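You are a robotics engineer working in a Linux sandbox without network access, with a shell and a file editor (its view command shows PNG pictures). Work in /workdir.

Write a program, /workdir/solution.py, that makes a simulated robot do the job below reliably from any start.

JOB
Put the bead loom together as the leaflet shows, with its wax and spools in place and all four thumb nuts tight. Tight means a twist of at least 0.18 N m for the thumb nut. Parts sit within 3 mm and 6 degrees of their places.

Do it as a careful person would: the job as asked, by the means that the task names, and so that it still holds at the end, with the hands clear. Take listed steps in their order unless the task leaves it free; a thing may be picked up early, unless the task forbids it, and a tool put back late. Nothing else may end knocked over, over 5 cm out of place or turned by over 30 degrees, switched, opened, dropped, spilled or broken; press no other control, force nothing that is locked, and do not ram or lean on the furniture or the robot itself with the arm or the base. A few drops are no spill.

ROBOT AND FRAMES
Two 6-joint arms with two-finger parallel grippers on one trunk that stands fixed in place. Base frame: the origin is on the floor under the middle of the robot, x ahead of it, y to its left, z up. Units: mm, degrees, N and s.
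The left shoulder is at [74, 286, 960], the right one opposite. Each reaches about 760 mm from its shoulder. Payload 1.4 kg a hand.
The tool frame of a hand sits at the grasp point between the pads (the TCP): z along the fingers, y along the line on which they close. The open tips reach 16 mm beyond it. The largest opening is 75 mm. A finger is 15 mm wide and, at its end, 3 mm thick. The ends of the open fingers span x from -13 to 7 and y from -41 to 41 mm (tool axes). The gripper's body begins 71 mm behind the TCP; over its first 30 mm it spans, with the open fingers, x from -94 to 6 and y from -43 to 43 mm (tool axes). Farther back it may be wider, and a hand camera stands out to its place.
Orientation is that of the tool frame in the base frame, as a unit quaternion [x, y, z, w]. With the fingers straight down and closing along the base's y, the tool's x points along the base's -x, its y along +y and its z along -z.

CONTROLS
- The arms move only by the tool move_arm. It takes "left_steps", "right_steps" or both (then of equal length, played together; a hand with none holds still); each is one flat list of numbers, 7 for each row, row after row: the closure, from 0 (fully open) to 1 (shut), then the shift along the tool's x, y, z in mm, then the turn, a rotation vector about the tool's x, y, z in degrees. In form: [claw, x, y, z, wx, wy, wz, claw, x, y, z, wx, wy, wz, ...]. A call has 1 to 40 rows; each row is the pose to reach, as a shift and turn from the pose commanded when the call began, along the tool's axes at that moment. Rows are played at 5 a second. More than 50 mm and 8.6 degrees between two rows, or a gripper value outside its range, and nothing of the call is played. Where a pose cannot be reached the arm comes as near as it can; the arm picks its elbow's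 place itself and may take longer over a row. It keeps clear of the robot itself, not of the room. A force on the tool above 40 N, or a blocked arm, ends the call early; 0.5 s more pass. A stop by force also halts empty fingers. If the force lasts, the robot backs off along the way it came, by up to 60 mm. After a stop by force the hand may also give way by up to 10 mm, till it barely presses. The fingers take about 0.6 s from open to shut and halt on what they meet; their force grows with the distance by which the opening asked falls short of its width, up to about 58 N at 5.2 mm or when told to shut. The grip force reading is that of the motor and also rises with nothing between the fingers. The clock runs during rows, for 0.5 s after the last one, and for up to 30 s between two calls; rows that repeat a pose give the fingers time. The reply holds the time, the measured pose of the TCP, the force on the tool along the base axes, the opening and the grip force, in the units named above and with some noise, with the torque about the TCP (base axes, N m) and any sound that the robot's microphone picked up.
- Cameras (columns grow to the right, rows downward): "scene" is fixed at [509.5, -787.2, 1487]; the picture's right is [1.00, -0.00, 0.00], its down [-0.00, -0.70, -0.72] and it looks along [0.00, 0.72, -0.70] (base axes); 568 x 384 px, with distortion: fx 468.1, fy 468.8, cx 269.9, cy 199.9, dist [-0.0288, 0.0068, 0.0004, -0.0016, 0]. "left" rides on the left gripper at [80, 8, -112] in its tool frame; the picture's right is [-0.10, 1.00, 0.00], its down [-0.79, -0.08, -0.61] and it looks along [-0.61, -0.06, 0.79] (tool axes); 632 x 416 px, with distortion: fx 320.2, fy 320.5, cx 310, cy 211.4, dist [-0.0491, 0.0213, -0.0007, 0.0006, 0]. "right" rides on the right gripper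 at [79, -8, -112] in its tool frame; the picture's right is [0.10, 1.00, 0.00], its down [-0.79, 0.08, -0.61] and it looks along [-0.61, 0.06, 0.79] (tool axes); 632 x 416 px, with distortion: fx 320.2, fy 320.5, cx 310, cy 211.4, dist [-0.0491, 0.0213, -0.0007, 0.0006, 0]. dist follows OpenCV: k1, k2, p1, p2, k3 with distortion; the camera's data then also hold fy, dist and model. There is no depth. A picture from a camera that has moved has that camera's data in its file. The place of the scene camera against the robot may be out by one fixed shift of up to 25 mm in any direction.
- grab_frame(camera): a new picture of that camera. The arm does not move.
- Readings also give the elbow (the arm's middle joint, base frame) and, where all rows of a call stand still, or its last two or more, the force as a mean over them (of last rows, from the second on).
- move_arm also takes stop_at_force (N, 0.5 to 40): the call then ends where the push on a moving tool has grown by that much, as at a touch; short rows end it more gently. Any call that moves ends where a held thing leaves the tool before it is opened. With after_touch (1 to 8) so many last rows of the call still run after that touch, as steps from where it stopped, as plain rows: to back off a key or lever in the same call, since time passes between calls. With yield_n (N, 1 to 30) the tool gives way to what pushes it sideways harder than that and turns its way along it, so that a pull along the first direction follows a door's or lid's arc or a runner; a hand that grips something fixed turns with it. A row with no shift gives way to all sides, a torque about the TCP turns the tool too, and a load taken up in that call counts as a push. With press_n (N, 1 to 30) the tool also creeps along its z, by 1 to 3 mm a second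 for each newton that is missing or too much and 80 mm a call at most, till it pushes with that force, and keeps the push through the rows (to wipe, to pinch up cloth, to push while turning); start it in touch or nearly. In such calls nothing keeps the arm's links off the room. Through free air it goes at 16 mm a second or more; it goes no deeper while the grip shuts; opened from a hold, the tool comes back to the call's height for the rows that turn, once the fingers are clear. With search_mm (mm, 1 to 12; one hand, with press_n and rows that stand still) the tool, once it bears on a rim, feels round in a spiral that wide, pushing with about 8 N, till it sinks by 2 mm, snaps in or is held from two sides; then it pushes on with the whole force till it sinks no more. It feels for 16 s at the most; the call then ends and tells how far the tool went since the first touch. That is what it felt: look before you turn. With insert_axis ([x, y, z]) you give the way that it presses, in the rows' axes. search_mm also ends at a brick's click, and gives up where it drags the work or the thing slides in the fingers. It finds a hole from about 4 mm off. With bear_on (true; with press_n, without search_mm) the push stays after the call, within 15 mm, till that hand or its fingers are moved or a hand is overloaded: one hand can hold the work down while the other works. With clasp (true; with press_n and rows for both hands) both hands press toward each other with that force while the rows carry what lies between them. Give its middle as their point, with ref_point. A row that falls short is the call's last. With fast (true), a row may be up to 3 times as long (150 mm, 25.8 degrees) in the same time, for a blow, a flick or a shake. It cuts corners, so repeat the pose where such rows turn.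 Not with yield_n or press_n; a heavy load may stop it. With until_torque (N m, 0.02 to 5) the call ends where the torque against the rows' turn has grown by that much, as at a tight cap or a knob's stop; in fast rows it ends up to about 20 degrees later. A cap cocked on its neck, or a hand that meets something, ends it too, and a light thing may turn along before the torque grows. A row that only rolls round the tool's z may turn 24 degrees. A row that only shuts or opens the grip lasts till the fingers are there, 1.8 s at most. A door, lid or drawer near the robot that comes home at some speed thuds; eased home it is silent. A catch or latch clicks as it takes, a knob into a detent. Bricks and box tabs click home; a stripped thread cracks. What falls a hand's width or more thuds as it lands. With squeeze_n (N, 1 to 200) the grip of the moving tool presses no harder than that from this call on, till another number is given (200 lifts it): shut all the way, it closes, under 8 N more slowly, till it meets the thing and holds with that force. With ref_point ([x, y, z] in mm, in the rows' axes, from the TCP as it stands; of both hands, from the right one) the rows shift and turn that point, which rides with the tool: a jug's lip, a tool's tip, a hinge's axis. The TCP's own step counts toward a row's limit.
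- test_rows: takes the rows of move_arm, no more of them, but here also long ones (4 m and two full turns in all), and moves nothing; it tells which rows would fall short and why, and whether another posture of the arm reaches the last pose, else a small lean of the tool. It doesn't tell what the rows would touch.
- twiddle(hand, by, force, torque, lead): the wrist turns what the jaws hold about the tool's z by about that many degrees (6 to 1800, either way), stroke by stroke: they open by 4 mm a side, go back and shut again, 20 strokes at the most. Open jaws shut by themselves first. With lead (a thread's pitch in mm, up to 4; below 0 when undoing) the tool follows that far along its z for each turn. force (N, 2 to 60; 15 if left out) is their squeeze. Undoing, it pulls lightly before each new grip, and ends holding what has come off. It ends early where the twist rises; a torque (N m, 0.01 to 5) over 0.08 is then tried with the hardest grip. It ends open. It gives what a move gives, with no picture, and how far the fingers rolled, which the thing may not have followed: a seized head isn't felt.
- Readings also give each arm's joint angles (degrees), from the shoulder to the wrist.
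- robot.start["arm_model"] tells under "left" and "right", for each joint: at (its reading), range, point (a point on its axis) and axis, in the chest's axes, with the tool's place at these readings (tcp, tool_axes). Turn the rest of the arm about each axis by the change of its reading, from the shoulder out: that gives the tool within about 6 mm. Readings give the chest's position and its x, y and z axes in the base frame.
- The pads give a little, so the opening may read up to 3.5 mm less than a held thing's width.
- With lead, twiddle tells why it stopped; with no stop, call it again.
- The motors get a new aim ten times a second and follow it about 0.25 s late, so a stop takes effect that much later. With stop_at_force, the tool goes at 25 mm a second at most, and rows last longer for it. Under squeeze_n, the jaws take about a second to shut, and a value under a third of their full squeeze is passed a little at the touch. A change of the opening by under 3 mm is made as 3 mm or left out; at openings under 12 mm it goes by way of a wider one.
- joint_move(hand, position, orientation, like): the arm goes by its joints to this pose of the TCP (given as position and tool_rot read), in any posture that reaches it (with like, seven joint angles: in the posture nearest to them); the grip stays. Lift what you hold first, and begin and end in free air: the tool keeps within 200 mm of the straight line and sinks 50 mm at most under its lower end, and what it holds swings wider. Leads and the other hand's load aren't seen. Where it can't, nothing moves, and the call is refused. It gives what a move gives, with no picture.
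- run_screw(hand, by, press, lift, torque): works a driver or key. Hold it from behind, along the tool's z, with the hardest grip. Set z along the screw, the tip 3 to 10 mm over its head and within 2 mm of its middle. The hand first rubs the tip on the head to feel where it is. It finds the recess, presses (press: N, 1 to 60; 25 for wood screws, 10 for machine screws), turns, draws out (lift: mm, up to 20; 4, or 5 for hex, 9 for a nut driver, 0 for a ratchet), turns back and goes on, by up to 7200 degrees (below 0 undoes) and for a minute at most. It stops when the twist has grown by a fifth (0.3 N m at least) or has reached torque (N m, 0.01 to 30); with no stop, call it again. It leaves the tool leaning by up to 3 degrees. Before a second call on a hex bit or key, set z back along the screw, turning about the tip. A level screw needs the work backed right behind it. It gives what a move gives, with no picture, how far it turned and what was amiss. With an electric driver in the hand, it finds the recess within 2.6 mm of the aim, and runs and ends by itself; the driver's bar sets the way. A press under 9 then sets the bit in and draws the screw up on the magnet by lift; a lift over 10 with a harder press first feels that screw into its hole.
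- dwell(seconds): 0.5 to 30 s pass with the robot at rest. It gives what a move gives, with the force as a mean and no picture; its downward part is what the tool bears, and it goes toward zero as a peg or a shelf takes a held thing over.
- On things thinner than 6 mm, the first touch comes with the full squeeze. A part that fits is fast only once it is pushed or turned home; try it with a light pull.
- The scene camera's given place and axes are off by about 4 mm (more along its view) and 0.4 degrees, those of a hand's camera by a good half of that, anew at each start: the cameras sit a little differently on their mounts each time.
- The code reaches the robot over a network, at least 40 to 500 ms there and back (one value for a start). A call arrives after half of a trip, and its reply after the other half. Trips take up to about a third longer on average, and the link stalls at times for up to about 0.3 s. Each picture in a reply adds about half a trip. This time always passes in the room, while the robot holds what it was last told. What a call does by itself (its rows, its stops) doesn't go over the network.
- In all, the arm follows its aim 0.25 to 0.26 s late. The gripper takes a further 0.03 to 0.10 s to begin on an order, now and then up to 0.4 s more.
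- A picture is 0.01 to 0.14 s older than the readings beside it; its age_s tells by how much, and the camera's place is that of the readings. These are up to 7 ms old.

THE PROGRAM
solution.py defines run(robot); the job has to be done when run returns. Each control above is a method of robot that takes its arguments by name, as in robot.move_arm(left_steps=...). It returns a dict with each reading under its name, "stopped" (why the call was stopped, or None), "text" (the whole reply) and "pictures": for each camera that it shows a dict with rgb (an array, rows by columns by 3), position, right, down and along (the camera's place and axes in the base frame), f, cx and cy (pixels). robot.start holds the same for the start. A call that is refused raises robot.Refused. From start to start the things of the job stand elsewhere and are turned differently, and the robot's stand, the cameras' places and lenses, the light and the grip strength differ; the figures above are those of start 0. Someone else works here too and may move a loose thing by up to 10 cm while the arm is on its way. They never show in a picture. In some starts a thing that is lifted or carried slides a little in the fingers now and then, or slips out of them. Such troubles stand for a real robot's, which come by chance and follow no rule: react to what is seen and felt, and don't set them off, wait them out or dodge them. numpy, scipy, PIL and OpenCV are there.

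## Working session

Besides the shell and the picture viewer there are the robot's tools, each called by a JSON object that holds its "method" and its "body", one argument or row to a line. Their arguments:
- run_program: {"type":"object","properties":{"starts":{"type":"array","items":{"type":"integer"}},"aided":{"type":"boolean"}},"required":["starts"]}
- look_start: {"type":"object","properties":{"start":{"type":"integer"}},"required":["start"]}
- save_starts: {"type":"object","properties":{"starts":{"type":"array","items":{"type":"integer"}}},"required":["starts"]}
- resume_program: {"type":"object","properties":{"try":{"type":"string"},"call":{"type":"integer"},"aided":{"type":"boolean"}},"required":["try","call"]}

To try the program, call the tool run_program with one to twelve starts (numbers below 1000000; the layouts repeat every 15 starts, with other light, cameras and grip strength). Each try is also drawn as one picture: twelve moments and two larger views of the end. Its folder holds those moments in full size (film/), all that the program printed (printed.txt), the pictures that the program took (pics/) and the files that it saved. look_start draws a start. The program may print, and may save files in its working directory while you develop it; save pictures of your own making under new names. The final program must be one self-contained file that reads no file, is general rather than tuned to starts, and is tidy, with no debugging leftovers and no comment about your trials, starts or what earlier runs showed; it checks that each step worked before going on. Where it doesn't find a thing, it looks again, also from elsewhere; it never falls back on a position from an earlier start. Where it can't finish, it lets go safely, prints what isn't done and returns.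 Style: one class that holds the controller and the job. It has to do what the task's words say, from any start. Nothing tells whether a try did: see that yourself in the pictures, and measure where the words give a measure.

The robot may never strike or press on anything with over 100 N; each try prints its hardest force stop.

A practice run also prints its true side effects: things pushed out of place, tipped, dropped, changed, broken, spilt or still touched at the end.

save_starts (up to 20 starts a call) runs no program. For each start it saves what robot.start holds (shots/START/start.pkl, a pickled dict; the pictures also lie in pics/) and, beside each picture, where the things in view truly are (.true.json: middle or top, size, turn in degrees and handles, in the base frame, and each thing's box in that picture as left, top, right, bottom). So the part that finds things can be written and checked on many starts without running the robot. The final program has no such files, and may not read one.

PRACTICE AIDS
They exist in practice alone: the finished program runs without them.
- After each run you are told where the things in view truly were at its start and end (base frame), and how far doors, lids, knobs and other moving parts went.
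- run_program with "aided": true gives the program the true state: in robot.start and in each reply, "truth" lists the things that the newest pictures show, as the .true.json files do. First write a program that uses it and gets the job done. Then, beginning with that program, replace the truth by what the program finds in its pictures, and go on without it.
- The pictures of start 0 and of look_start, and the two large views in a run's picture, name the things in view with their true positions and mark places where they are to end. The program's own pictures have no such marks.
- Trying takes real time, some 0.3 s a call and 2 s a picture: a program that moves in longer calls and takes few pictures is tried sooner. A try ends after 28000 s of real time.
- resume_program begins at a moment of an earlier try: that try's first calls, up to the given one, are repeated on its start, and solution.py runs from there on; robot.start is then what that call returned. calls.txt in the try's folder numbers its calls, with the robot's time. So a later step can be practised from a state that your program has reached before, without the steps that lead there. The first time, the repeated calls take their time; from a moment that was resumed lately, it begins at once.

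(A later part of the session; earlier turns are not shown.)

View /workdir/v/a.png

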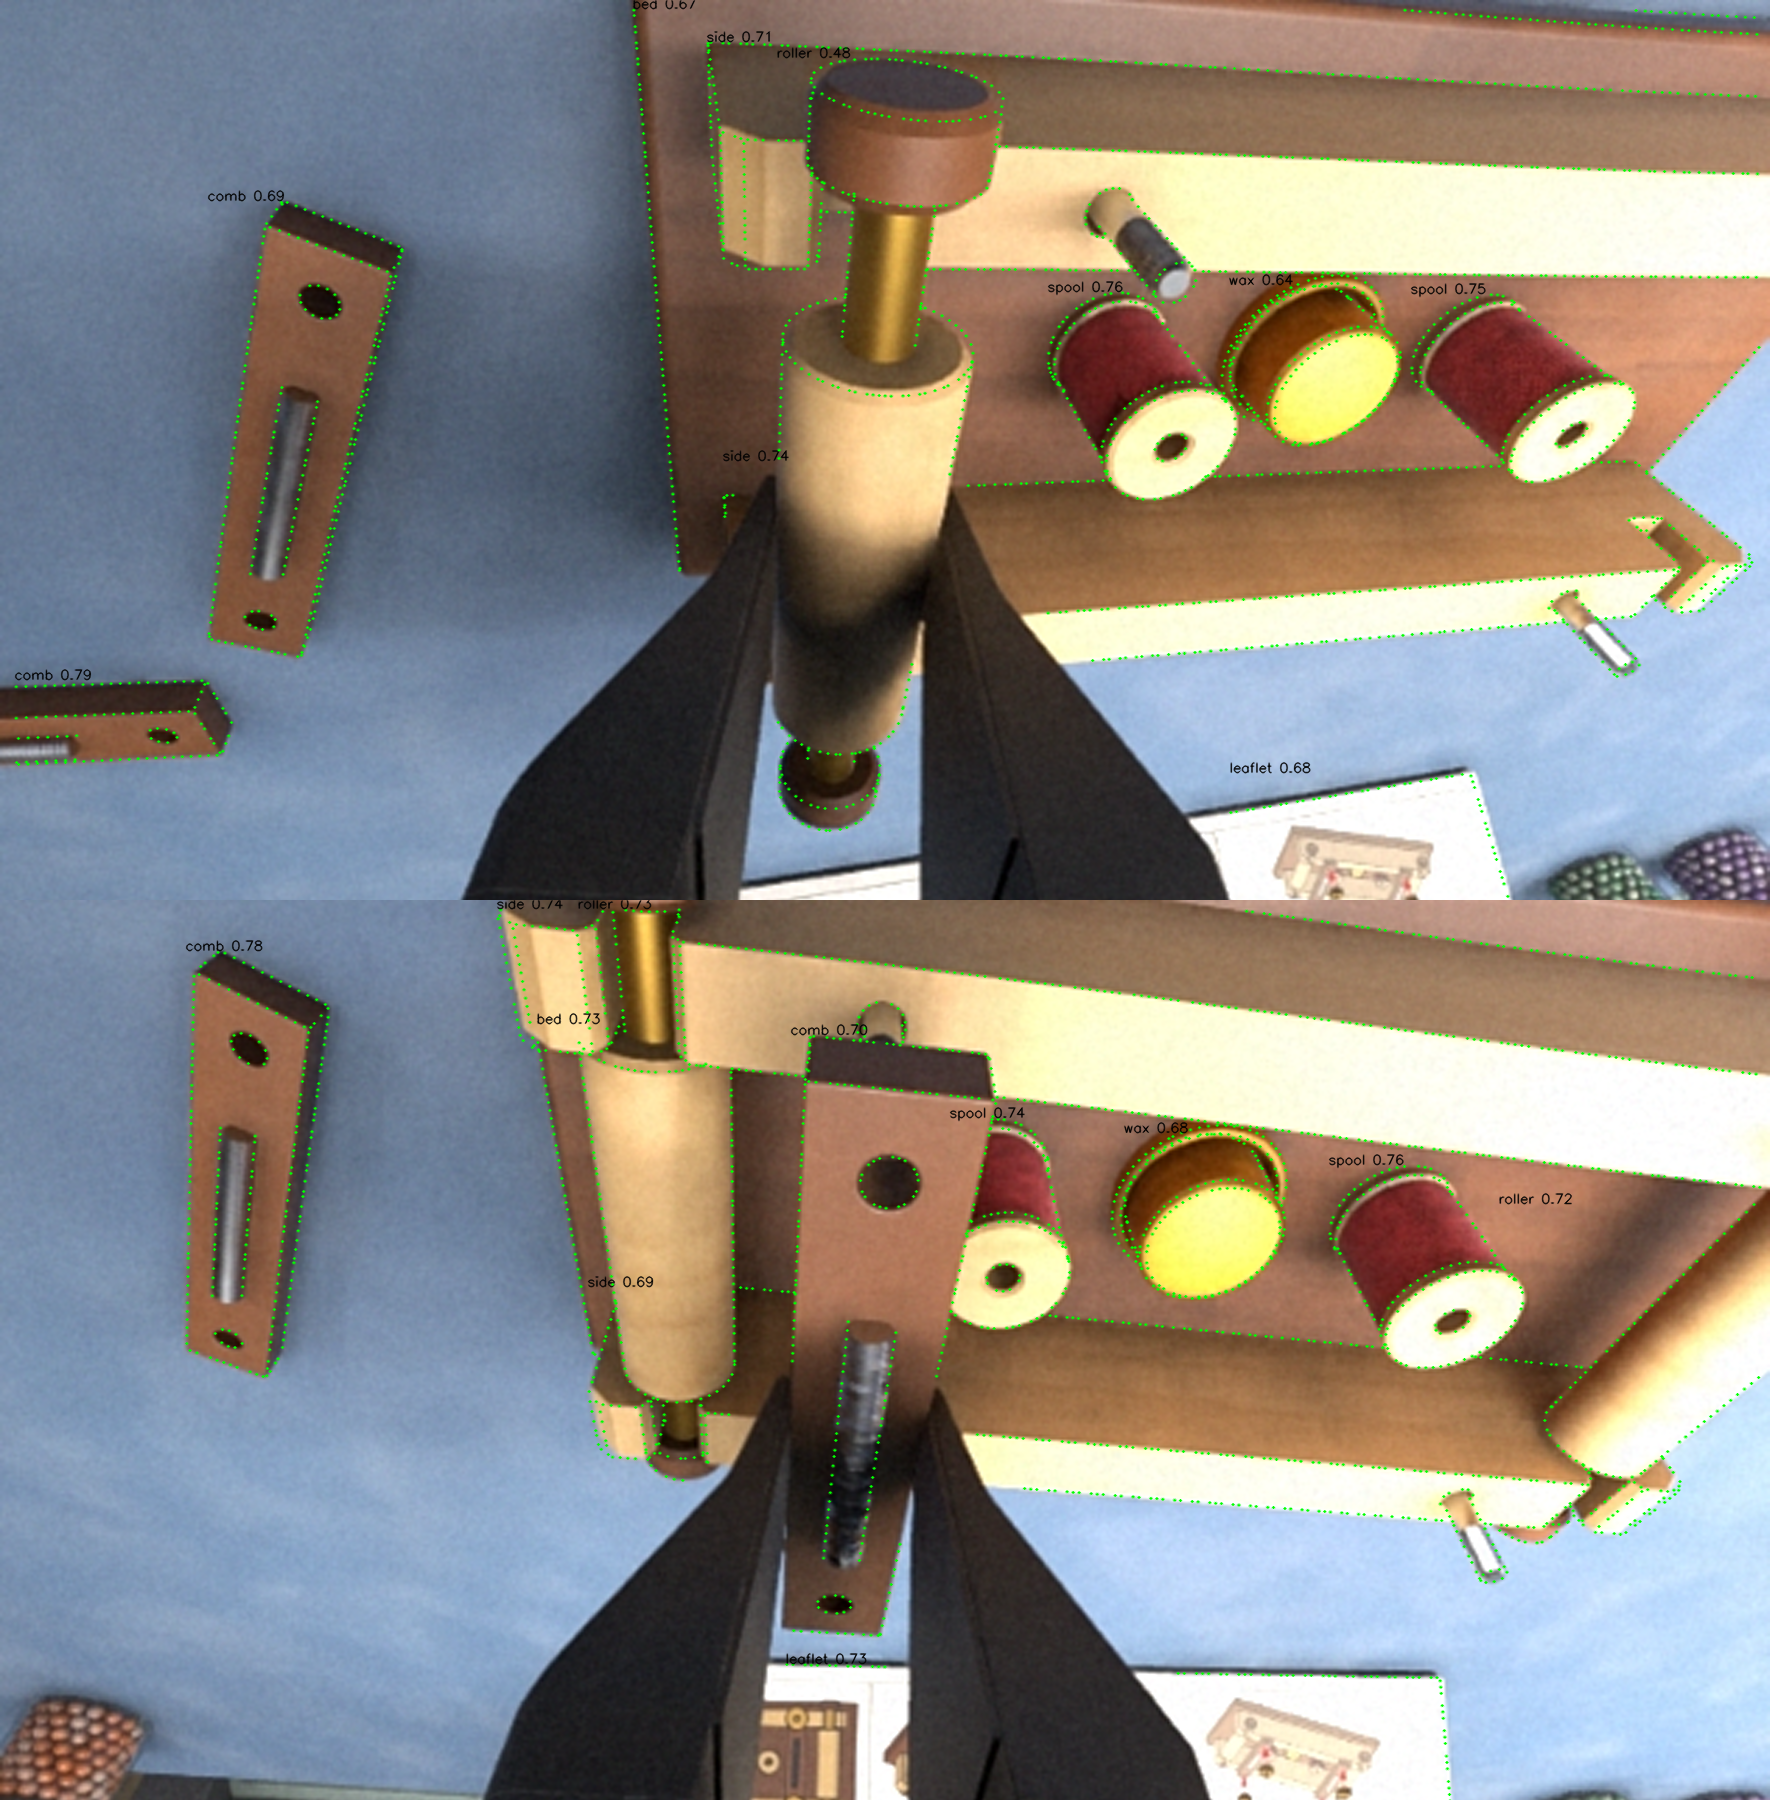

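```bash
cd /workdir && wc -l src/*.py dev/*.py && cat src/10_geometry.py src/20_shapes.py
```

```text
   190 src/10_geometry.py
   258 src/20_shapes.py
   162 src/30_matching.py
   238 src/40_filter.py
   291 src/50_planning.py
   392 src/60_motion.py
    35 dev/a1.py
    77 dev/base.py
    38 dev/c1.py
    13 dev/d1.py
    41 dev/e1.py
    34 dev/e2.py
    41 dev/e3.py
     8 dev/e4.py
    11 dev/e5.py
    26 dev/e6.py
    20 dev/e7.py
     1 dev/full.py
    13 dev/g1.py
    46 dev/g2.py
    50 dev/geo.py
    20 dev/h1.py
    22 dev/h2.py
    11 dev/h3.py
    33 dev/kin.py
     7 dev/lay.py
    45 dev/lib.py
    10 dev/mont.py
    23 dev/n0.py
     1 dev/noturn.py
    27 dev/p1.py
    35 dev/p2.py
    67 dev/probe.py
    16 dev/r1.py
    30 dev/show.py
    15 dev/t1.py
    41 dev/t2.py
    67 dev/trace.py
   122 dev/vis.py
    28 dev/wrap.py
  2605 total
"""Assembles the bead loom: wax, spools, sides, rollers, comb bars and thumb nuts, in the leaflet's order.

Every picture is matched against edge models of the parts. One Kalman filter takes from these
matches both the places of the parts and the errors of the arms' readings, so the hands can be
steered in the frame of the table. Units are mm, degrees, N and N m; poses are 4 x 4 matrices.
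"""
from itertools import permutations
from types import SimpleNamespace as Record

import cv2
import numpy as np
from scipy.spatial.transform import Rotation

X, Y, Z = np.eye(3)
HANDS = ("left", "right")
TABLE = 740.0
FULL_OPENING = 75.0

# The loom, in the frame of its bed (origin in the middle of the underside).
BED_TOP, STUD_TOP, STUD_X, STUD_Y, PEG_X, PEG_TOP, RING_TOP = 18.0, 88.0, 80.0, 50.0, 49.0, 39.0, 22.0
SIDE_HEIGHT, NOTCH_X, NOTCH_FLOOR, AXLE_RADIUS = 46.0, 118.0, 25.3, 5.0
COMB_HEIGHT, NUT_HEIGHT, NUT_TRAVEL, NUT_PITCH = 11.3, 16.6, 6.0, 1.0
REST_AXLE_HEIGHT, REST_AXLE_X = 22.6, 30.0
LEAFLET_SLOPE = 63.0
RESTING_HEIGHT = {"roller": 13.0}

# A finger in the tool frame, by level: z, x of its back edge, thickness. Its front edge is straight.
FINGER = np.array([[16.0, -10.0, 3.0], [-4.0, -24.0, 7.5], [-20.0, -38.0, 13.5],
                   [-42.0, -62.0, 23.5], [-58.0, -94.0, 31.0], [-72.0, -94.0, 31.0]])
FINGER_FRONT = 6.5


# ---------------------------------------------------------------------------------------- poses

def unit(v):
    return v / np.linalg.norm(v, axis=-1, keepdims=True)


def pose(rotation, position):
    rotation, position = np.asarray(rotation, float), np.asarray(position, float)
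    out = np.zeros(np.broadcast_shapes(rotation.shape[:-2], position.shape[:-1]) + (4, 4))
    out[..., :3, :3], out[..., :3, 3], out[..., 3, 3] = rotation, position, 1.0
    return out


def shift(vector):
    return pose(np.eye(3), vector)


def turn(axis, degrees):
    vector = np.asarray(axis, float) * np.asarray(degrees, float)[..., None]
    return twist(np.concatenate([np.zeros_like(vector), vector], axis=-1))


def twist(values):
    """The pose for a shift and a rotation vector."""
    values = np.asarray(values, float)
    rotation = Rotation.from_rotvec(values[..., 3:].reshape(-1, 3), degrees=True).as_matrix()
    return pose(rotation.reshape(values.shape[:-1] + (3, 3)), values[..., :3])


def untwist(poses):
    vector = Rotation.from_matrix(poses[..., :3, :3].reshape(-1, 3, 3)).as_rotvec(degrees=True)
    return np.concatenate([poses[..., :3, 3], vector.reshape(poses.shape[:-2] + (3,))], axis=-1)


def inverse(poses):
    back = np.swapaxes(poses[..., :3, :3], -1, -2)
    return pose(back, -(back @ poses[..., :3, 3:])[..., 0])


def carry(poses, points):
    """The points (n x 3, or one) of a frame, in the frame that holds its pose."""
    points = np.asarray(points, float)
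    if points.ndim == 1:
        return poses[..., :3, :3] @ points + poses[..., :3, 3]
    return points @ np.swapaxes(poses[..., :3, :3], -1, -2) + poses[..., None, :3, 3]


def standing(x, y, yaw, z=TABLE):
    return shift([x, y, z]) @ turn(Z, yaw)


def heading(poses):
    return np.degrees(np.arctan2(poses[..., 1, 0], poses[..., 0, 0]))


def tilt(poses):
    """The angle between a frame's z and the vertical, whichever way up it is."""
    return np.degrees(np.arccos(np.minimum(np.abs(poses[..., 2, 2]), 1.0)))


def wrap(degrees, period=360.0):
    return (degrees + period / 2) % period - period / 2


def blend(start, goal, step, turn_step=6.0):
    """Poses along the straight way from start to goal, the goal included."""
    way = untwist(inverse(start) @ goal)
    count = max(1, int(np.ceil(max(np.linalg.norm(way[:3]) / step, np.linalg.norm(way[3:]) / turn_step))))
    return start @ twist(np.arange(1, count + 1)[:, None] / count * way)


def pointing(yaw, lean=0.0, roll=0.0):
    """The tool with its fingers down and forward by lean, facing yaw, rolled about the fingers."""
    return turn(Z, yaw) @ turn(Y, 180.0 - np.asarray(lean, float)) @ turn(Z, roll)


# ----------------------------------------------------------------------------------------- arms

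def read_arm(start, hand):
    """The chain of an arm: a swivel, three parallel pitch joints, a wrist yaw and a roll."""
    model = start["arm_model"][hand]
    chest = pose(np.transpose(start["chest axes"]), start["chest position"])
    live = [i for i, (low, high) in enumerate(model["range"]) if low < high]
    axes = Rotation.from_matrix(np.transpose(model["tool_axes"])).as_matrix()
    arm = Record(at=np.array(model["at"])[live], limits=np.array(model["range"])[live],
                 points=carry(chest, np.array(model["point"])[live]), tool=chest @ pose(axes, model["tcp"]),
                 axes=unit(np.array(model["axis"])[live] @ chest[:3, :3].T))
    arm.base = arm.points[0]
    wrist = arm.points[5] + arm.axes[5] * ((arm.points[4] - arm.points[5]) @ arm.axes[5])
    arm.wrist = carry(inverse(arm.tool), wrist)
    arm.outward = np.cross(arm.axes[1], Z)
    arm.plane = [complex((p - arm.base) @ arm.outward, (p - arm.base)[2]) for p in (*arm.points[1:4], wrist)]
    return arm


def forward(arm, joints):
    """The tool's pose, and each joint's point and axis, for joint angles (... x 6)."""
    chain, points, axes = shift(np.zeros(joints.shape[:-1] + (3,))), [], []
    for i, (point, axis) in enumerate(zip(arm.points, arm.axes)):
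        points.append(carry(chain, point))
        axes.append(chain[..., :3, :3] @ axis)
        chain = chain @ shift(point) @ turn(axis, joints[..., i] - arm.at[i]) @ shift(-point)
    return chain @ arm.tool, np.stack(points, axis=-2), np.stack(axes, axis=-2)


def joints_for(arm, tools):
    """The joint angles for tool poses, and how many degrees they keep from their nearest limit."""
    def angle(first, second, axis):
        return np.degrees(np.arctan2((np.cross(first, second) * axis).sum(-1), (first * second).sum(-1)))

    def wrist_angles(frames, outward):
        normal, along = np.cross(Z, outward), frames[..., :3, 2]
        hinge = unit(np.cross(normal, along))
        pitch = (hinge * outward).sum(-1) + 1j * hinge[..., 2]
        return hinge, pitch, angle(normal, along, hinge), angle(hinge, frames[..., :3, 0], along)

    shoulder, elbow, knuckle, wrist = arm.plane
    offset = carry(tools, arm.wrist) - arm.base
    outward = unit(offset * [1, 1, 0])
    hinge, pitch_0, yaw_0, roll_0 = wrist_angles(arm.tool, arm.outward)
    _, pitch, yaw, roll = wrist_angles(tools, outward)
    span = (offset * outward).sum(-1) + 1j * offset[..., 2] + (knuckle - wrist) * pitch / pitch_0 - shoulder
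    upper, fore = abs(elbow - shoulder), abs(knuckle - elbow)
    cosine = (np.abs(span) ** 2 - upper ** 2 - fore ** 2) / (2 * upper * fore)
    bend = np.arccos(np.clip(cosine, -1, 1))
    lift = -np.angle(span / (upper + fore * np.exp(-1j * bend)) / (elbow - shoulder), deg=True)
    fold = np.degrees(bend) + np.angle((knuckle - elbow) / (elbow - shoulder), deg=True)
    change = np.stack([angle(arm.outward, outward, arm.axes[0]), lift, fold,
                       -np.angle(pitch / pitch_0, deg=True) - lift - fold,
                       (yaw - yaw_0) * np.sign(hinge @ arm.axes[4]),
                       (roll - roll_0) * np.sign(arm.tool[:3, 2] @ arm.axes[5])], axis=-1)
    middle = arm.limits.mean(axis=1)
    joints = middle + wrap(arm.at + change - middle)
    slack = np.minimum(joints - arm.limits[:, 0], arm.limits[:, 1] - joints).min(axis=-1)
    stretch = np.where(cosine < 1, np.degrees(bend), -np.degrees(np.arccosh(np.maximum(cosine, 1))))
    return joints, np.minimum(slack, (stretch - 10.0) / 2)


# An arm's errors: joint offsets, sag under gravity, play, its base, a remainder that changes as
# it moves, and its camera's mount. These are their usual values and their spreads.
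OFFSET, SAG, PLAY, BASE, REMAINDER, MOUNT = (slice(6 * i, 6 * i + 6) for i in range(6))
ARM_ERRORS = np.r_[np.zeros(6), 0, .06, .04, .15, .1, .1, 0, .2, .2, .2, .15, .1, np.zeros(18)]
ARM_SPREAD = np.r_[1, 1.5, 1.5, 3, 2, 2, 0, .08, .08, .15, .15, .15, 0, .15, .15, .15, .15, .15,
                   12, 12, 12, 1.2, 1.2, 1.2, .5, .5, .5, .15, .15, .15, 2, 2, 3, .25, .25, .25]


def true_tool(arm, errors, read):
    """Where the tool truly is when it reads as given."""
    joints, _ = joints_for(arm, read)
    nominal, points, axes = forward(arm, joints)
    hand = carry(nominal, [-43.0, 0.0, -130.0])
    load = np.zeros(joints.shape)
    for centre, mass, carried_by in ((hand, 1.2, 6), (points[..., 3, :], 0.8, 3), (points[..., 2, :], 1.2, 2)):
        lever = (np.cross(centre[..., None, :] - points, -Z) * axes).sum(-1) / 100
        load[..., :carried_by] += mass * lever[..., :carried_by]
    bent = joints + errors[..., OFFSET] + errors[..., SAG] * load + errors[..., PLAY] * np.tanh(5 * load)
    base = shift(arm.base) @ twist(errors[..., BASE]) @ shift(-arm.base)
    return base @ forward(arm, bent)[0] @ inverse(nominal) @ read @ twist(errors[..., REMAINDER])


# --------------------------------------------------------------------------------------- shapes

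def shape(colours, body, boxes=(), rods=(), lines=(), circles=(), lean=0.0):
    """A part's model: solid boxes (low, high) and rods (end, end, radius), and the edges to look for.

    The body (half length, half width, bottom, top) gives the points that have to show the part's
    colours, and round it pairs of points of which at least one must not.
    """
    def arrays(items):
        return [[np.array(value, float) for value in item] for item in items]

    def outline(grow, z):
        if model.round:
            return ring(z * Z, Z, length + grow, 14)[0]
        x, y = length + grow, width + grow
        points = [[u, sign * y, z] for sign in (-1, 1) for u in np.linspace(-x, x, 8)]
        points += [[sign * x, v, z] for sign in (-1, 1) for v in np.linspace(-y, y, 5)[1:-1]]
        return carry(turn(X, lean), points)

    length, width, bottom, top = body
    model = Record(colours=colours, body=body, round=length == width, lines=arrays(lines), circles=arrays(circles),
                   boxes=[(np.minimum(a, b), np.maximum(a, b)) for a, b in arrays(boxes)], rods=arrays(rods))
    margin = 2.0 + width / 25
    model.inside = np.vstack([outline(-margin, top - 1), outline(-margin, bottom + 1)[::2], outline(-0.6 * width, top)[::2]])
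    model.around = np.stack([outline(margin, bottom), outline(margin, top)])
    model.hulls = [box_corners(low, high) for low, high in model.boxes]
    model.hulls += [np.vstack([ring(end, unit(b - a), radius, 16)[0] for end in (a, b)]) for a, b, radius in model.rods]
    model.hulls = model.hulls or [outline(0, top)]
    model.corners = np.vstack(model.hulls)
    return model


def box_corners(low, high):
    return np.array([[x, y, z] for x in (low[0], high[0]) for y in (low[1], high[1]) for z in (low[2], high[2])], float)


def box_edges(low, high):
    corners = box_corners(low, high)
    return [(corners[i], corners[i + bit]) for i in range(8) for bit in (1, 2, 4) if not i & bit]


def ring(centre, axis, radius, count):
    """Points round a circle, and its direction at each."""
    first = unit(np.cross(axis, X if abs(axis[0]) < 0.7 else Y))
    angles = np.arange(count)[:, None] * 2 * np.pi / count
    spokes = np.cos(angles) * first + np.sin(angles) * np.cross(axis, first)
    return centre + radius * spokes, np.cross(axis, spokes)


def build_shapes():
    """The models of all parts. Long parts lie along their x; all but the roller have z = 0 below."""
    both = (-1, 1)
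    posts = [([i * STUD_X, j * STUD_Y], STUD_TOP - 0.8, 2.9) for i in both for j in both]
    posts += [([i * PEG_X, 0], PEG_TOP - 0.6, 2.9) for i in both]
    slab = ([-150, -70, 0], [150, 70, BED_TOP - 1.5])
    bed = shape("brown", (150, 70, 0, BED_TOP), [slab],
                [([*at, BED_TOP], [*at, top], radius) for at, top, radius in posts], box_edges(*slab),
                [([*at, top], Z, radius) for at, top, radius in posts] + [(RING_TOP * Z, Z, r) for r in (17.8, 19.8)])

    inner, outer, top, half = NOTCH_X - 5.7, NOTCH_X + 5.7, SIDE_HEIGHT, 9.15
    profile = [(138, 0), (138, top - 3), (135, top), (outer + 2, top), (outer, top - 3), (outer, NOTCH_FLOOR),
               (inner, NOTCH_FLOOR), (inner, top - 3), (inner - 1.5, top)]
    profile += [(-x, z) for x, z in reversed(profile)]
    side = shape("pale", (138, half, 0, top),
                 [([-138, -half, 0], [138, half, NOTCH_FLOOR]), ([-inner, -half, 0], [inner, half, top - 2]),
                  ([1.5 - inner, -half, 0], [inner - 1.5, half, top])]
                 + [([i * outer, -half, 0], [i * 138, half, top - 3]) for i in both],
                 lines=[([x, j * half, z], [u, j * half, w]) for j in both
                        for (x, z), (u, w) in zip(profile, profile[1:] + profile[:1])]
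                 + [([x, -half, z], [x, half, z]) for x, z in profile],
                 circles=[([i * STUD_X, 0, top], Z, 3.8) for i in both])

    bar = ([-62, -11, 0], [62, 11, COMB_HEIGHT])
    comb = shape("brown", (62, 11, 0, COMB_HEIGHT), [bar],
                 [([-30, 0, COMB_HEIGHT + 3], [30, 0, COMB_HEIGHT + 3], 3.4)], box_edges(*bar),
                 [([i * STUD_Y, 0, COMB_HEIGHT], Z, 3.6) for i in both])
    roller = shape("pale", (39.4, 11, -5, 5),
                   rods=[(-39.4 * X, 39.4 * X, 13.0)] + [(i * 39.4 * X, i * 62.5 * X, AXLE_RADIUS) for i in both]
                   + [(i * 62.5 * X, i * 71.4 * X, 10.8) for i in both],
                   circles=[(i * x * X, X, r) for i in both for x, r in ((39.4, 13.0), (62.5, 10.8), (71.4, 10.8))])
    board = ([-85, -62, 0], [85, 62, 6.4])
    rest = shape("pale", (85, 62, 0, 6.4),
                 [board] + [([i * 46, j * REST_AXLE_X + k * 6, 6], [i * 54, j * REST_AXLE_X + k * 12, 26])
                            for i in both for j in both for k in both], lines=box_edges(*board))
    nut = shape("yellow white", (13, 13, 6.4, 16.3), rods=[(6.4 * Z, 16.3 * Z, 12.7), (0 * Z, 6.4 * Z, 7.2)],
                circles=[(16.3 * Z, Z, 12.7), (6.4 * Z, Z, 12.7), (16.3 * Z, Z, 3.1)])
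    wax = shape("yellow", (16, 16, 0, 19), rods=[(0 * Z, 18.5 * Z, 15.8)],
                circles=[(0 * Z, Z, 15.8), (18.5 * Z, Z, 15.8), (19.6 * Z, Z, 14.5)])
    spool = shape("red pale", (13.5, 13.5, 0, 39.3),
                  rods=[(0 * Z, 3 * Z, 13.5), (3 * Z, 36.3 * Z, 13.0), (36.3 * Z, 39.3 * Z, 13.5)],
                  circles=[(z * Z, Z, r) for z, r in ((0, 13.5), (3, 13), (36.3, 13.5), (39.3, 13.5), (39.3, 3.4))])
    sheet = carry(turn(X, LEAFLET_SLOPE), [[-210, 0, 0], [210, 0, 0], [210, 297, 0], [-210, 297, 0]])
    leaflet = shape("white", (210, 148.5, 0, 0), lines=zip(sheet, np.roll(sheet, 1, axis=0)), lean=LEAFLET_SLOPE)
    for points in (leaflet.inside, leaflet.around, leaflet.corners, *leaflet.hulls):
        points += sheet.mean(axis=0)
    return dict(bed=bed, leaflet=leaflet, rest=rest, side=side, comb=comb, roller=roller, spool=spool, wax=wax, nut=nut)


def finger_shape(opening):
    """The outline of the fingers as the hand's own camera sees it."""
    outline = np.array([[6, 20.95, -42], [6, 11.46, -20], [3.92, 8.26, -4], [5.88, 3.32, 16], [5.88, 0.4, 16],
                        [-6.02, 0.4, 16], [-24.13, 0.88, -4], [-38.63, 2.01, -20]]) + opening / 2 * Y
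    both = [outline * [1, sign, 1] for sign in (-1, 1)]
    return Record(colours="", lines=[edge for line in both for edge in zip(line, line[1:])],
                  boxes=[], rods=[], circles=[], corners=np.vstack(both))


SHAPES = build_shapes()


def edge_points(model, eye, spacing):
    """Points on a model's edges and outlines as seen from eye, and the edge's direction at each."""
    lines, points, directions = list(model.lines), [], []
    for a, b, radius in model.rods:
        axis = unit(b - a)
        across = eye - a - axis * ((eye - a) @ axis)
        near = min(radius / np.linalg.norm(across), 1.0)
        for sign in (-1, 1):
            rim = radius * (near * unit(across) + sign * np.sqrt(1 - near ** 2) * np.cross(axis, unit(across)))
            lines.append((a + rim, b + rim))
    for a, b in lines:
        count = max(1, int(np.linalg.norm(b - a) / spacing))
        points.append(a + (np.arange(count)[:, None] + 0.5) / count * (b - a))
        directions.append(np.tile(unit(b - a), (count, 1)))
    for centre, axis, radius in model.circles:
        on_ring, along = ring(centre, axis, radius, max(10, int(6.3 * radius / spacing)))
        points.append(on_ring)
        directions.append(along)
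    return np.vstack(points), np.vstack(directions)


def hides(model, eye, points, skin=0.25):
    """For each point, whether the model's solids stand between it and the eye."""
    rays = points - eye
    rays[np.abs(rays) < 1e-9] = 1e-9
    hidden = np.zeros(len(points), bool)
    for low, high in model.boxes:
        first, second = (low + skin - eye) / rays, (high - skin - eye) / rays
        enter, leave = np.minimum(first, second).max(axis=1), np.maximum(first, second).min(axis=1)
        hidden |= (enter < leave) & (enter < 1) & (leave > 0)
    for a, b, radius in model.rods:
        axis, start = unit(b - a), eye - a
        along, height = rays @ axis, start @ axis
        across, off = rays - along[:, None] * axis, start - height * axis
        square, mixed = (across ** 2).sum(axis=1), across @ off
        root = np.sqrt(np.maximum(mixed ** 2 - square * (off @ off - (radius - skin) ** 2), 0))
        first, second = (skin - height) / along, (np.linalg.norm(b - a) - skin - height) / along
        enter = np.maximum((-mixed - root) / square, np.minimum(first, second))
        leave = np.minimum((-mixed + root) / square, np.maximum(first, second))
        hidden |= (enter < leave) & (enter < 1) & (leave > 0)
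    return hidden


def hand_hulls(opening):
    """Convex pieces of the gripper in the tool frame."""
    hulls = [box_corners([-94, -45, -101], [6, 45, -71]), box_corners([-94, -opening / 2, -72], [6, opening / 2, -58])]
    for sign in (-1, 1):
        levels = [[[x, sign * (opening / 2 + y), z] for x in (back, FINGER_FRONT) for y in (0, thickness)]
                  for z, back, thickness in FINGER]
        hulls += [np.array(lower + upper) for lower, upper in zip(levels, levels[1:])]
    return hulls


# ------------------------------------------------------------------------------------- pictures

def read_picture(picture):
    axes = Rotation.from_matrix(np.transpose([picture["right"], picture["down"], picture["along"]])).as_matrix()
    rgb = np.asarray(picture["rgb"])
    return Record(rgb=rgb, image=cv2.GaussianBlur(rgb.astype(np.float32), (0, 0), 0.5),
                  size=np.array(rgb.shape[1::-1]), given=pose(axes, picture["position"]),
                  focal=np.array([picture["f"], picture.get("fy", picture["f"])]),
                  centre=np.array([picture["cx"], picture["cy"]]),
                  distortion=np.array(picture.get("dist", np.zeros(5)), float),
                  blocked=np.zeros(rgb.shape[:2], bool), edges={})


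def project(view, points):
    """Pixels for points in the camera's frame; what lies behind the camera lands far outside."""
    k1, k2, p1, p2, _ = view.distortion
    depth = np.maximum(points[..., 2], 1.0)
    x, y = points[..., 0] / depth, points[..., 1] / depth
    square = np.minimum(x * x + y * y, 2.0)
    radial = 1 + square * (k1 + square * k2)
    bend_x, bend_y = np.clip(x, -2, 2), np.clip(y, -2, 2)
    pixels = np.stack([x * radial + 2 * p1 * bend_x * bend_y + p2 * (square + 2 * bend_x ** 2),
                       y * radial + 2 * p2 * bend_x * bend_y + p1 * (square + 2 * bend_y ** 2)], axis=-1)
    return np.clip(pixels * view.focal + view.centre, -9999, 9999)


def in_sight(view, pixels, border=3):
    inside = ((pixels > border) & (pixels < view.size - 1 - border)).all(axis=-1)
    columns, rows = np.moveaxis(np.where(inside[..., None], np.round(pixels), 0).astype(int), -1, 0)
    return inside & ~view.blocked[rows, columns]


def silhouette(view, hulls):
    """The pixels that convex solids, given in the camera's frame, cover."""
    mask = np.zeros(view.blocked.shape, np.uint8)
    for hull in hulls:
        ahead = hull[hull[:, 2] > 15]
        if len(ahead) >= 3:
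            outline = cv2.convexHull(np.round(project(view, ahead) * 8).astype(np.int32))
            cv2.fillConvexPoly(mask, outline, 1, shift=3)
    return mask


def visible_edges(view, model, placed, solids, pitch=3.0):
    """The model's edge points that the view shows, their pixels and normals; poses are in the camera's frame."""
    eye = inverse(placed)[:3, 3]
    nearest = np.linalg.norm(eye - np.clip(eye, model.corners.min(axis=0), model.corners.max(axis=0)))
    spacing = 0.8 * pitch * max(nearest, 40.0) / view.focal[0]
    points, directions = edge_points(model, eye, spacing)
    seen = carry(placed, points)
    pixels = project(view, seen)
    along = (project(view, carry(placed, points + 0.1 * directions)) - pixels) / 0.1
    length = np.linalg.norm(along, axis=1)
    keep = np.flatnonzero((seen[:, 2] > 20) & in_sight(view, pixels) & (length * seen[:, 2] > 0.15 * view.focal[0]))
    keep = keep[np.diff(np.floor(np.cumsum(length[keep]) * spacing / pitch), prepend=-1) > 0]
    for other, at in solids:
        if len(keep):
            back = inverse(at)
            keep = keep[~hides(other, back[:3, 3], carry(back, seen[keep]))]
    along = along[keep] / length[keep, None]
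    return points[keep], pixels[keep], np.c_[along[:, 1], -along[:, 0]]


def edge_maps(view, reach):
    """For six directions of the normal, how strong an edge lies within about that many pixels."""
    if reach not in view.edges:
        across, down = (cv2.Sobel(cv2.GaussianBlur(view.image, (0, 0), 0.8), -1, *order) / 8 for order in ((1, 0), (0, 1)))
        level, disc = view.image.mean(axis=2) + 25, cv2.getStructuringElement(cv2.MORPH_ELLIPSE, (2 * (reach // 2) + 1,) * 2)
        view.edges[reach] = []
        for cosine, sine in zip(np.cos(np.arange(6) * np.pi / 6).tolist(), np.sin(np.arange(6) * np.pi / 6).tolist()):
            square, askew = (np.linalg.norm(a * across + b * down, axis=2) for a, b in ((cosine, sine), (-sine, cosine)))
            strength = np.maximum((square - 2 * askew) / level - 0.015, 0)
            view.edges[reach].append(cv2.GaussianBlur(cv2.dilate(strength / (strength + 0.04), disc), (0, 0), reach / 2))
    return np.array(view.edges[reach])


def find_steps(view, pixels, normals, reach):
    """For each pixel, the strongest colour steps along its normal: their offsets and strengths (0 to 1)."""
    offsets = np.arange(-reach - 1, reach + 1.01, 0.5)
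    line = pixels[:, None] + offsets[:, None] * normals[:, None]
    aside = np.c_[-normals[:, 1], normals[:, 0]][:, None]
    before, middle, after = (cv2.remap(view.image, (line + side * aside).astype(np.float32), None, cv2.INTER_LINEAR,
                                       borderMode=cv2.BORDER_REPLICATE) for side in (-1, 0, 1))
    profile = (before + middle + after) / 3
    slope = np.linalg.norm(profile[:, 2:] - profile[:, :-2], axis=2)
    askew = np.linalg.norm(after - before, axis=2)[:, 2:-2] / 2
    left, peak, right = slope[:, :-2], slope[:, 1:-1], slope[:, 2:]
    fine = np.clip(0.25 * (left - right) / np.minimum(left - 2 * peak + right, -1e-6), -0.3, 0.3)
    strength = np.maximum((peak - askew) / (profile[:, 2:-2].mean(axis=2) + 25) - 0.025, 0)
    strength *= (peak >= left) & (peak > right)
    best = np.argsort(-strength, axis=1)[:, :6]
    strength = np.take_along_axis(strength, best, axis=1)
    return np.take_along_axis(offsets[2:-2] + fine, best, axis=1), strength / (strength + 0.1)
```

```bash
cd /workdir && cat src/30_matching.py
```

```text
def colour_logs(view):
    """For each pixel: how warm, how green and how bright it is, as logarithms."""
    logs = np.log(view.image + 8)
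    return logs[..., 0] - logs[..., 2], logs[..., 1] - (logs[..., 0] + logs[..., 2]) / 2, logs.mean(axis=2)


def rays_to_height(view, camera, pixels, height):
    """Where the rays through the pixels meet a level plane."""
    matrix = np.array([[view.focal[0], 0, view.centre[0]], [0, view.focal[1], view.centre[1]], [0, 0, 1]])
    flat = cv2.undistortPoints(np.asarray(pixels, float).reshape(-1, 1, 2), matrix, view.distortion).reshape(-1, 2)
    rays = np.c_[flat, np.ones(len(flat))] @ camera[:3, :3].T
    return camera[:3, 3] + rays * ((height - camera[2, 3]) / np.minimum(rays[:, 2], -1e-3))[:, None]


def table_tint(view, camera):
    """The colour of the table top, which is the coolest large surface in front of the robot."""
    ground = np.array([[x, y, TABLE] for x in range(200, 700, 8) for y in range(-400, 400, 8)])
    pixels = project(view, carry(inverse(camera), ground))
    columns, rows = np.round(pixels[in_sight(view, pixels)]).astype(int).T
    colours = np.stack(colour_logs(view), axis=-1)[rows, columns]
    colours = colours[colours[:, 2] > np.median(colours[:, 2]) - 0.6]
    return np.median(colours[np.abs(colours[:, 0] - np.percentile(colours[:, 0], 15)) < 0.07], axis=0)


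def sort_colours(view, tint):
    """Gives the view a map (0 to 1) for each colour that matters, judged against the table's."""
    def ramp(values, zero, one):
        return np.clip((values - zero) / (one - zero), 0, 1).astype(np.float32)

    warm, green, bright = (logs - usual for logs, usual in zip(colour_logs(view), tint))
    hue, coloured = green / np.maximum(warm, 0.3), ramp(warm, 0.38, 0.52)
    glare, dimmest = ramp(view.image[..., 0], 238, 250), view.image.min(axis=2)
    white = np.maximum(ramp(np.log(dimmest + 8) - tint[2], 0.1, 0.22) * ramp(warm, 0.08, 0.14), ramp(dimmest, 232, 244))
    view.colours = dict(
        table=ramp(np.abs(warm + 0.03), 0.22, 0.14) * ramp(np.abs(green), 0.07, 0.04) * ramp(bright, -1.3, -1.0) * (1 - glare),
        red=coloured * ramp(hue, -0.1, -0.2), brown=coloured * ramp(hue, -0.22, -0.14) * ramp(hue, 0.04, 0.015),
        pale=np.maximum(coloured * ramp(hue, 0.24, 0.18), glare * ramp(warm, 0.25, 0.35)) * ramp(hue, 0.01, 0.04),
        yellow=coloured * ramp(hue, 0.1, 0.16), white=white * ramp(green, 0.08, 0.04))


def own_colour(view, model):
    return np.minimum(sum(view.colours[name] for name in model.colours.split()), 1.0)


def colour_fit(view, model, placed):
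    """For poses in the camera's frame: the shares of the part that are in sight and show its colour,
    and the shares round it that are in sight, show another colour and show the table."""
    def look_up(points, *maps):
        pixels = project(view, carry(placed, points))
        seen = in_sight(view, pixels, 1)
        columns, rows = np.moveaxis(np.where(seen[..., None], np.round(pixels), 0).astype(int), -1, 0)
        return np.stack([seen] + [seen * values[rows, columns] for values in maps])

    own, table = own_colour(view, model), view.colours["table"]
    inside = look_up(model.inside, own, table).mean(axis=-1)
    around = np.maximum(*(look_up(points, 1 - own, table) for points in model.around)).mean(axis=-1)
    score = 1.3 * inside[1] - 0.3 * inside[0] - 0.7 * inside[2] + 1.5 * around[1] + 0.5 * around[2] - around[0]
    return Record(score=score / 2, seen=np.minimum(inside[0], around[0]), own=inside[1] / (inside[0] + 1e-6),
                  bare=inside[2] / (inside[0] + 1e-6), other=around[1] / (around[0] + 1e-6),
                  table=around[2] / (around[0] + 1e-6))


def coarse_search(placed, spread, score):
    """The change of a pose, within its spread (6 x 6), that scores best; the score also takes the round (0 to 5)."""
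    draws = np.random.default_rng(0)
    values, vectors = np.linalg.eigh(spread)
    scale = vectors * np.sqrt(np.maximum(values, 0))
    middle, scatter = np.zeros(6), 1.5 * np.eye(6)
    for number, count in enumerate((1200, 400, 300, 300, 300, 200)):
        samples = middle + draws.standard_normal((count, 6)) @ scatter.T
        best = samples[np.argsort(0.004 * (samples ** 2).sum(axis=1) - score(placed @ twist(samples @ scale.T), number))[:16]]
        middle = best[:6].mean(axis=0)
        scatter = np.linalg.cholesky(np.cov(best.T) + 0.15 * scatter @ scatter.T)
    return scale @ middle


def edge_search(view, model, placed, spread):
    """The change of a pose that lays the model's edges best on those of the picture."""
    points, _, normals = visible_edges(view, model, placed, [(model, placed)], 5.0)
    layers = np.round(np.arctan2(normals[:, 1], normals[:, 0]) * 6 / np.pi).astype(int) % 6

    def score(poses, number):
        pixels = project(view, carry(poses, points))
        seen = in_sight(view, pixels, 1)
        columns, rows = np.moveaxis(np.where(seen[..., None], np.round(pixels), 0).astype(int), -1, 0)
        return np.where(seen, edge_maps(view, (12, 12, 5, 5, 2, 2)[number])[layers, rows, columns], 0.3).mean(axis=-1)

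    return coarse_search(placed, spread, score) if len(points) else np.zeros(6)


def pixel_change(view, placed, points):
    """How the points' pixels (n x 2) follow a change of the pose (n x 2 x 6)."""
    pixels = project(view, carry(placed @ twist(0.01 * np.eye(7, 6, -1)), points))
    return np.moveaxis(pixels[1:] - pixels[0], 0, -1) / 0.01


def match(view, model, placed, spread, others, search=None):
    """Fits a model to the picture, starting from a pose in the camera's frame and its spread (6 x 6).

    Others are the solids that may hide it: (model, pose, whether it goes along with a correction).
    Where the spread is wide, a search by "colours" or by "edges" comes first.
    Returns the pose, the share of edges found, and the curvature and slope of the fit.
    """
    shown = visible_edges(view, model, placed, [], 12.0)[0]
    change = pixel_change(view, placed, shown if len(shown) else model.corners)
    doubt, offset = np.sqrt(np.einsum("nai,ij,naj->", change, spread, change) / (2 * len(change))), np.zeros(6)
    if doubt > 4 and search == "colours":
        offset, doubt = coarse_search(placed, spread, lambda poses, _: colour_fit(view, model, poses).score), 3.0
    elif doubt > 3 and search == "edges":
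        offset, doubt = edge_search(view, model, placed, spread), 2.5
    stiffness = np.linalg.inv(spread)
    for blur in np.geomspace(np.clip(doubt, 1.5, 5.0), 1.0, 3):
        guess = placed @ twist(offset)
        solids = [(other, guess @ inverse(placed) @ at if along else at) for other, at, along in others]
        points, pixels, normals = visible_edges(view, model, guess, [(model, guess)] + solids)
        if len(points) < 10:
            return None
        rates = np.einsum("na,nai->ni", normals, pixel_change(view, guess, points))
        coarseness = np.maximum(1.0, 0.35 * view.focal[0] / carry(guess, points)[:, 2])
        steps, strengths = find_steps(view, pixels, normals, np.ceil(2.5 * max(blur, coarseness.max())))
        worth, step = 1.2 / np.sqrt(len(points)) / (0.5 * coarseness) ** 2, np.zeros(6)
        for share in np.geomspace(1, 0.6, 5):
            width = share * np.maximum(blur, coarseness)[:, None]
            weights = strengths * np.exp(-0.5 * ((steps - (rates @ step)[:, None]) / width) ** 2)
            weights /= weights.sum(axis=1, keepdims=True) + 0.15
            curvature = rates.T @ (rates * (worth * weights.sum(axis=1))[:, None])
            slope = rates.T @ (worth * (weights * steps).sum(axis=1))
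            step = np.linalg.solve(curvature + stiffness, slope - stiffness @ offset)
        offset = untwist(twist(offset) @ twist(step))
    return Record(pose=placed @ twist(offset), support=weights.sum(axis=1).mean(), count=len(points),
                  curvature=curvature, slope=slope - curvature @ step)


def likely_places(view, camera, kind, taken):
    """Poses on the table where the picture's colours, outside the taken pixels, suggest such a part."""
    model = SHAPES[kind]
    _, width, _, top = model.body
    middle = model.inside.mean(axis=0)
    rows, columns = 2 * np.array(np.nonzero(((own_colour(view, model) > 0.6) & ~taken & ~view.blocked)[::2, ::2]))
    if not len(rows):
        return []
    places = rays_to_height(view, camera, np.c_[columns, rows], TABLE + RESTING_HEIGHT.get(kind, 0.0) + middle[2])
    bare = cv2.erode(view.colours["table"], np.ones((3, 3))) > 0.8
    to_table = cv2.distanceTransform((~bare).astype(np.uint8), cv2.DIST_L2, 3)[rows, columns]
    to_table *= np.linalg.norm(places - camera[:3, 3], axis=1) / view.focal[0]
    places = places[(places[:, 0] > 60) & (np.linalg.norm(places[:, :2], axis=1) < 1100) & (to_table < 2 * width + top)]
    places = places[np.unique(np.round(places[:, :2] / (2.5 + width / 6)), axis=0, return_index=True)[1]]
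    if not len(places):
        return []
    yaws = np.zeros(1) if model.round else np.arange(-180, 0, 5.0 if kind == "side" else 10.0)
    places = places[::1 + len(places) * len(yaws) // 60000]
    poses = (shift(places)[:, None] @ turn(Z, yaws) @ shift(-middle)).reshape(-1, 4, 4)
    scores = np.concatenate([colour_fit(view, model, inverse(camera) @ some).score
                             for some in np.array_split(poses, 1 + len(poses) // 4000)])
    found = []
    while len(found) < 7 and scores.max() > 0.3:
        found.append(poses[np.argmax(scores)])
        offsets = carry(inverse(found[-1]), carry(poses, middle)) - middle
        scores[(np.abs(offsets[:, :2]) < np.array(model.body[:2]) + 10).all(axis=1)] = 0
    return found
```

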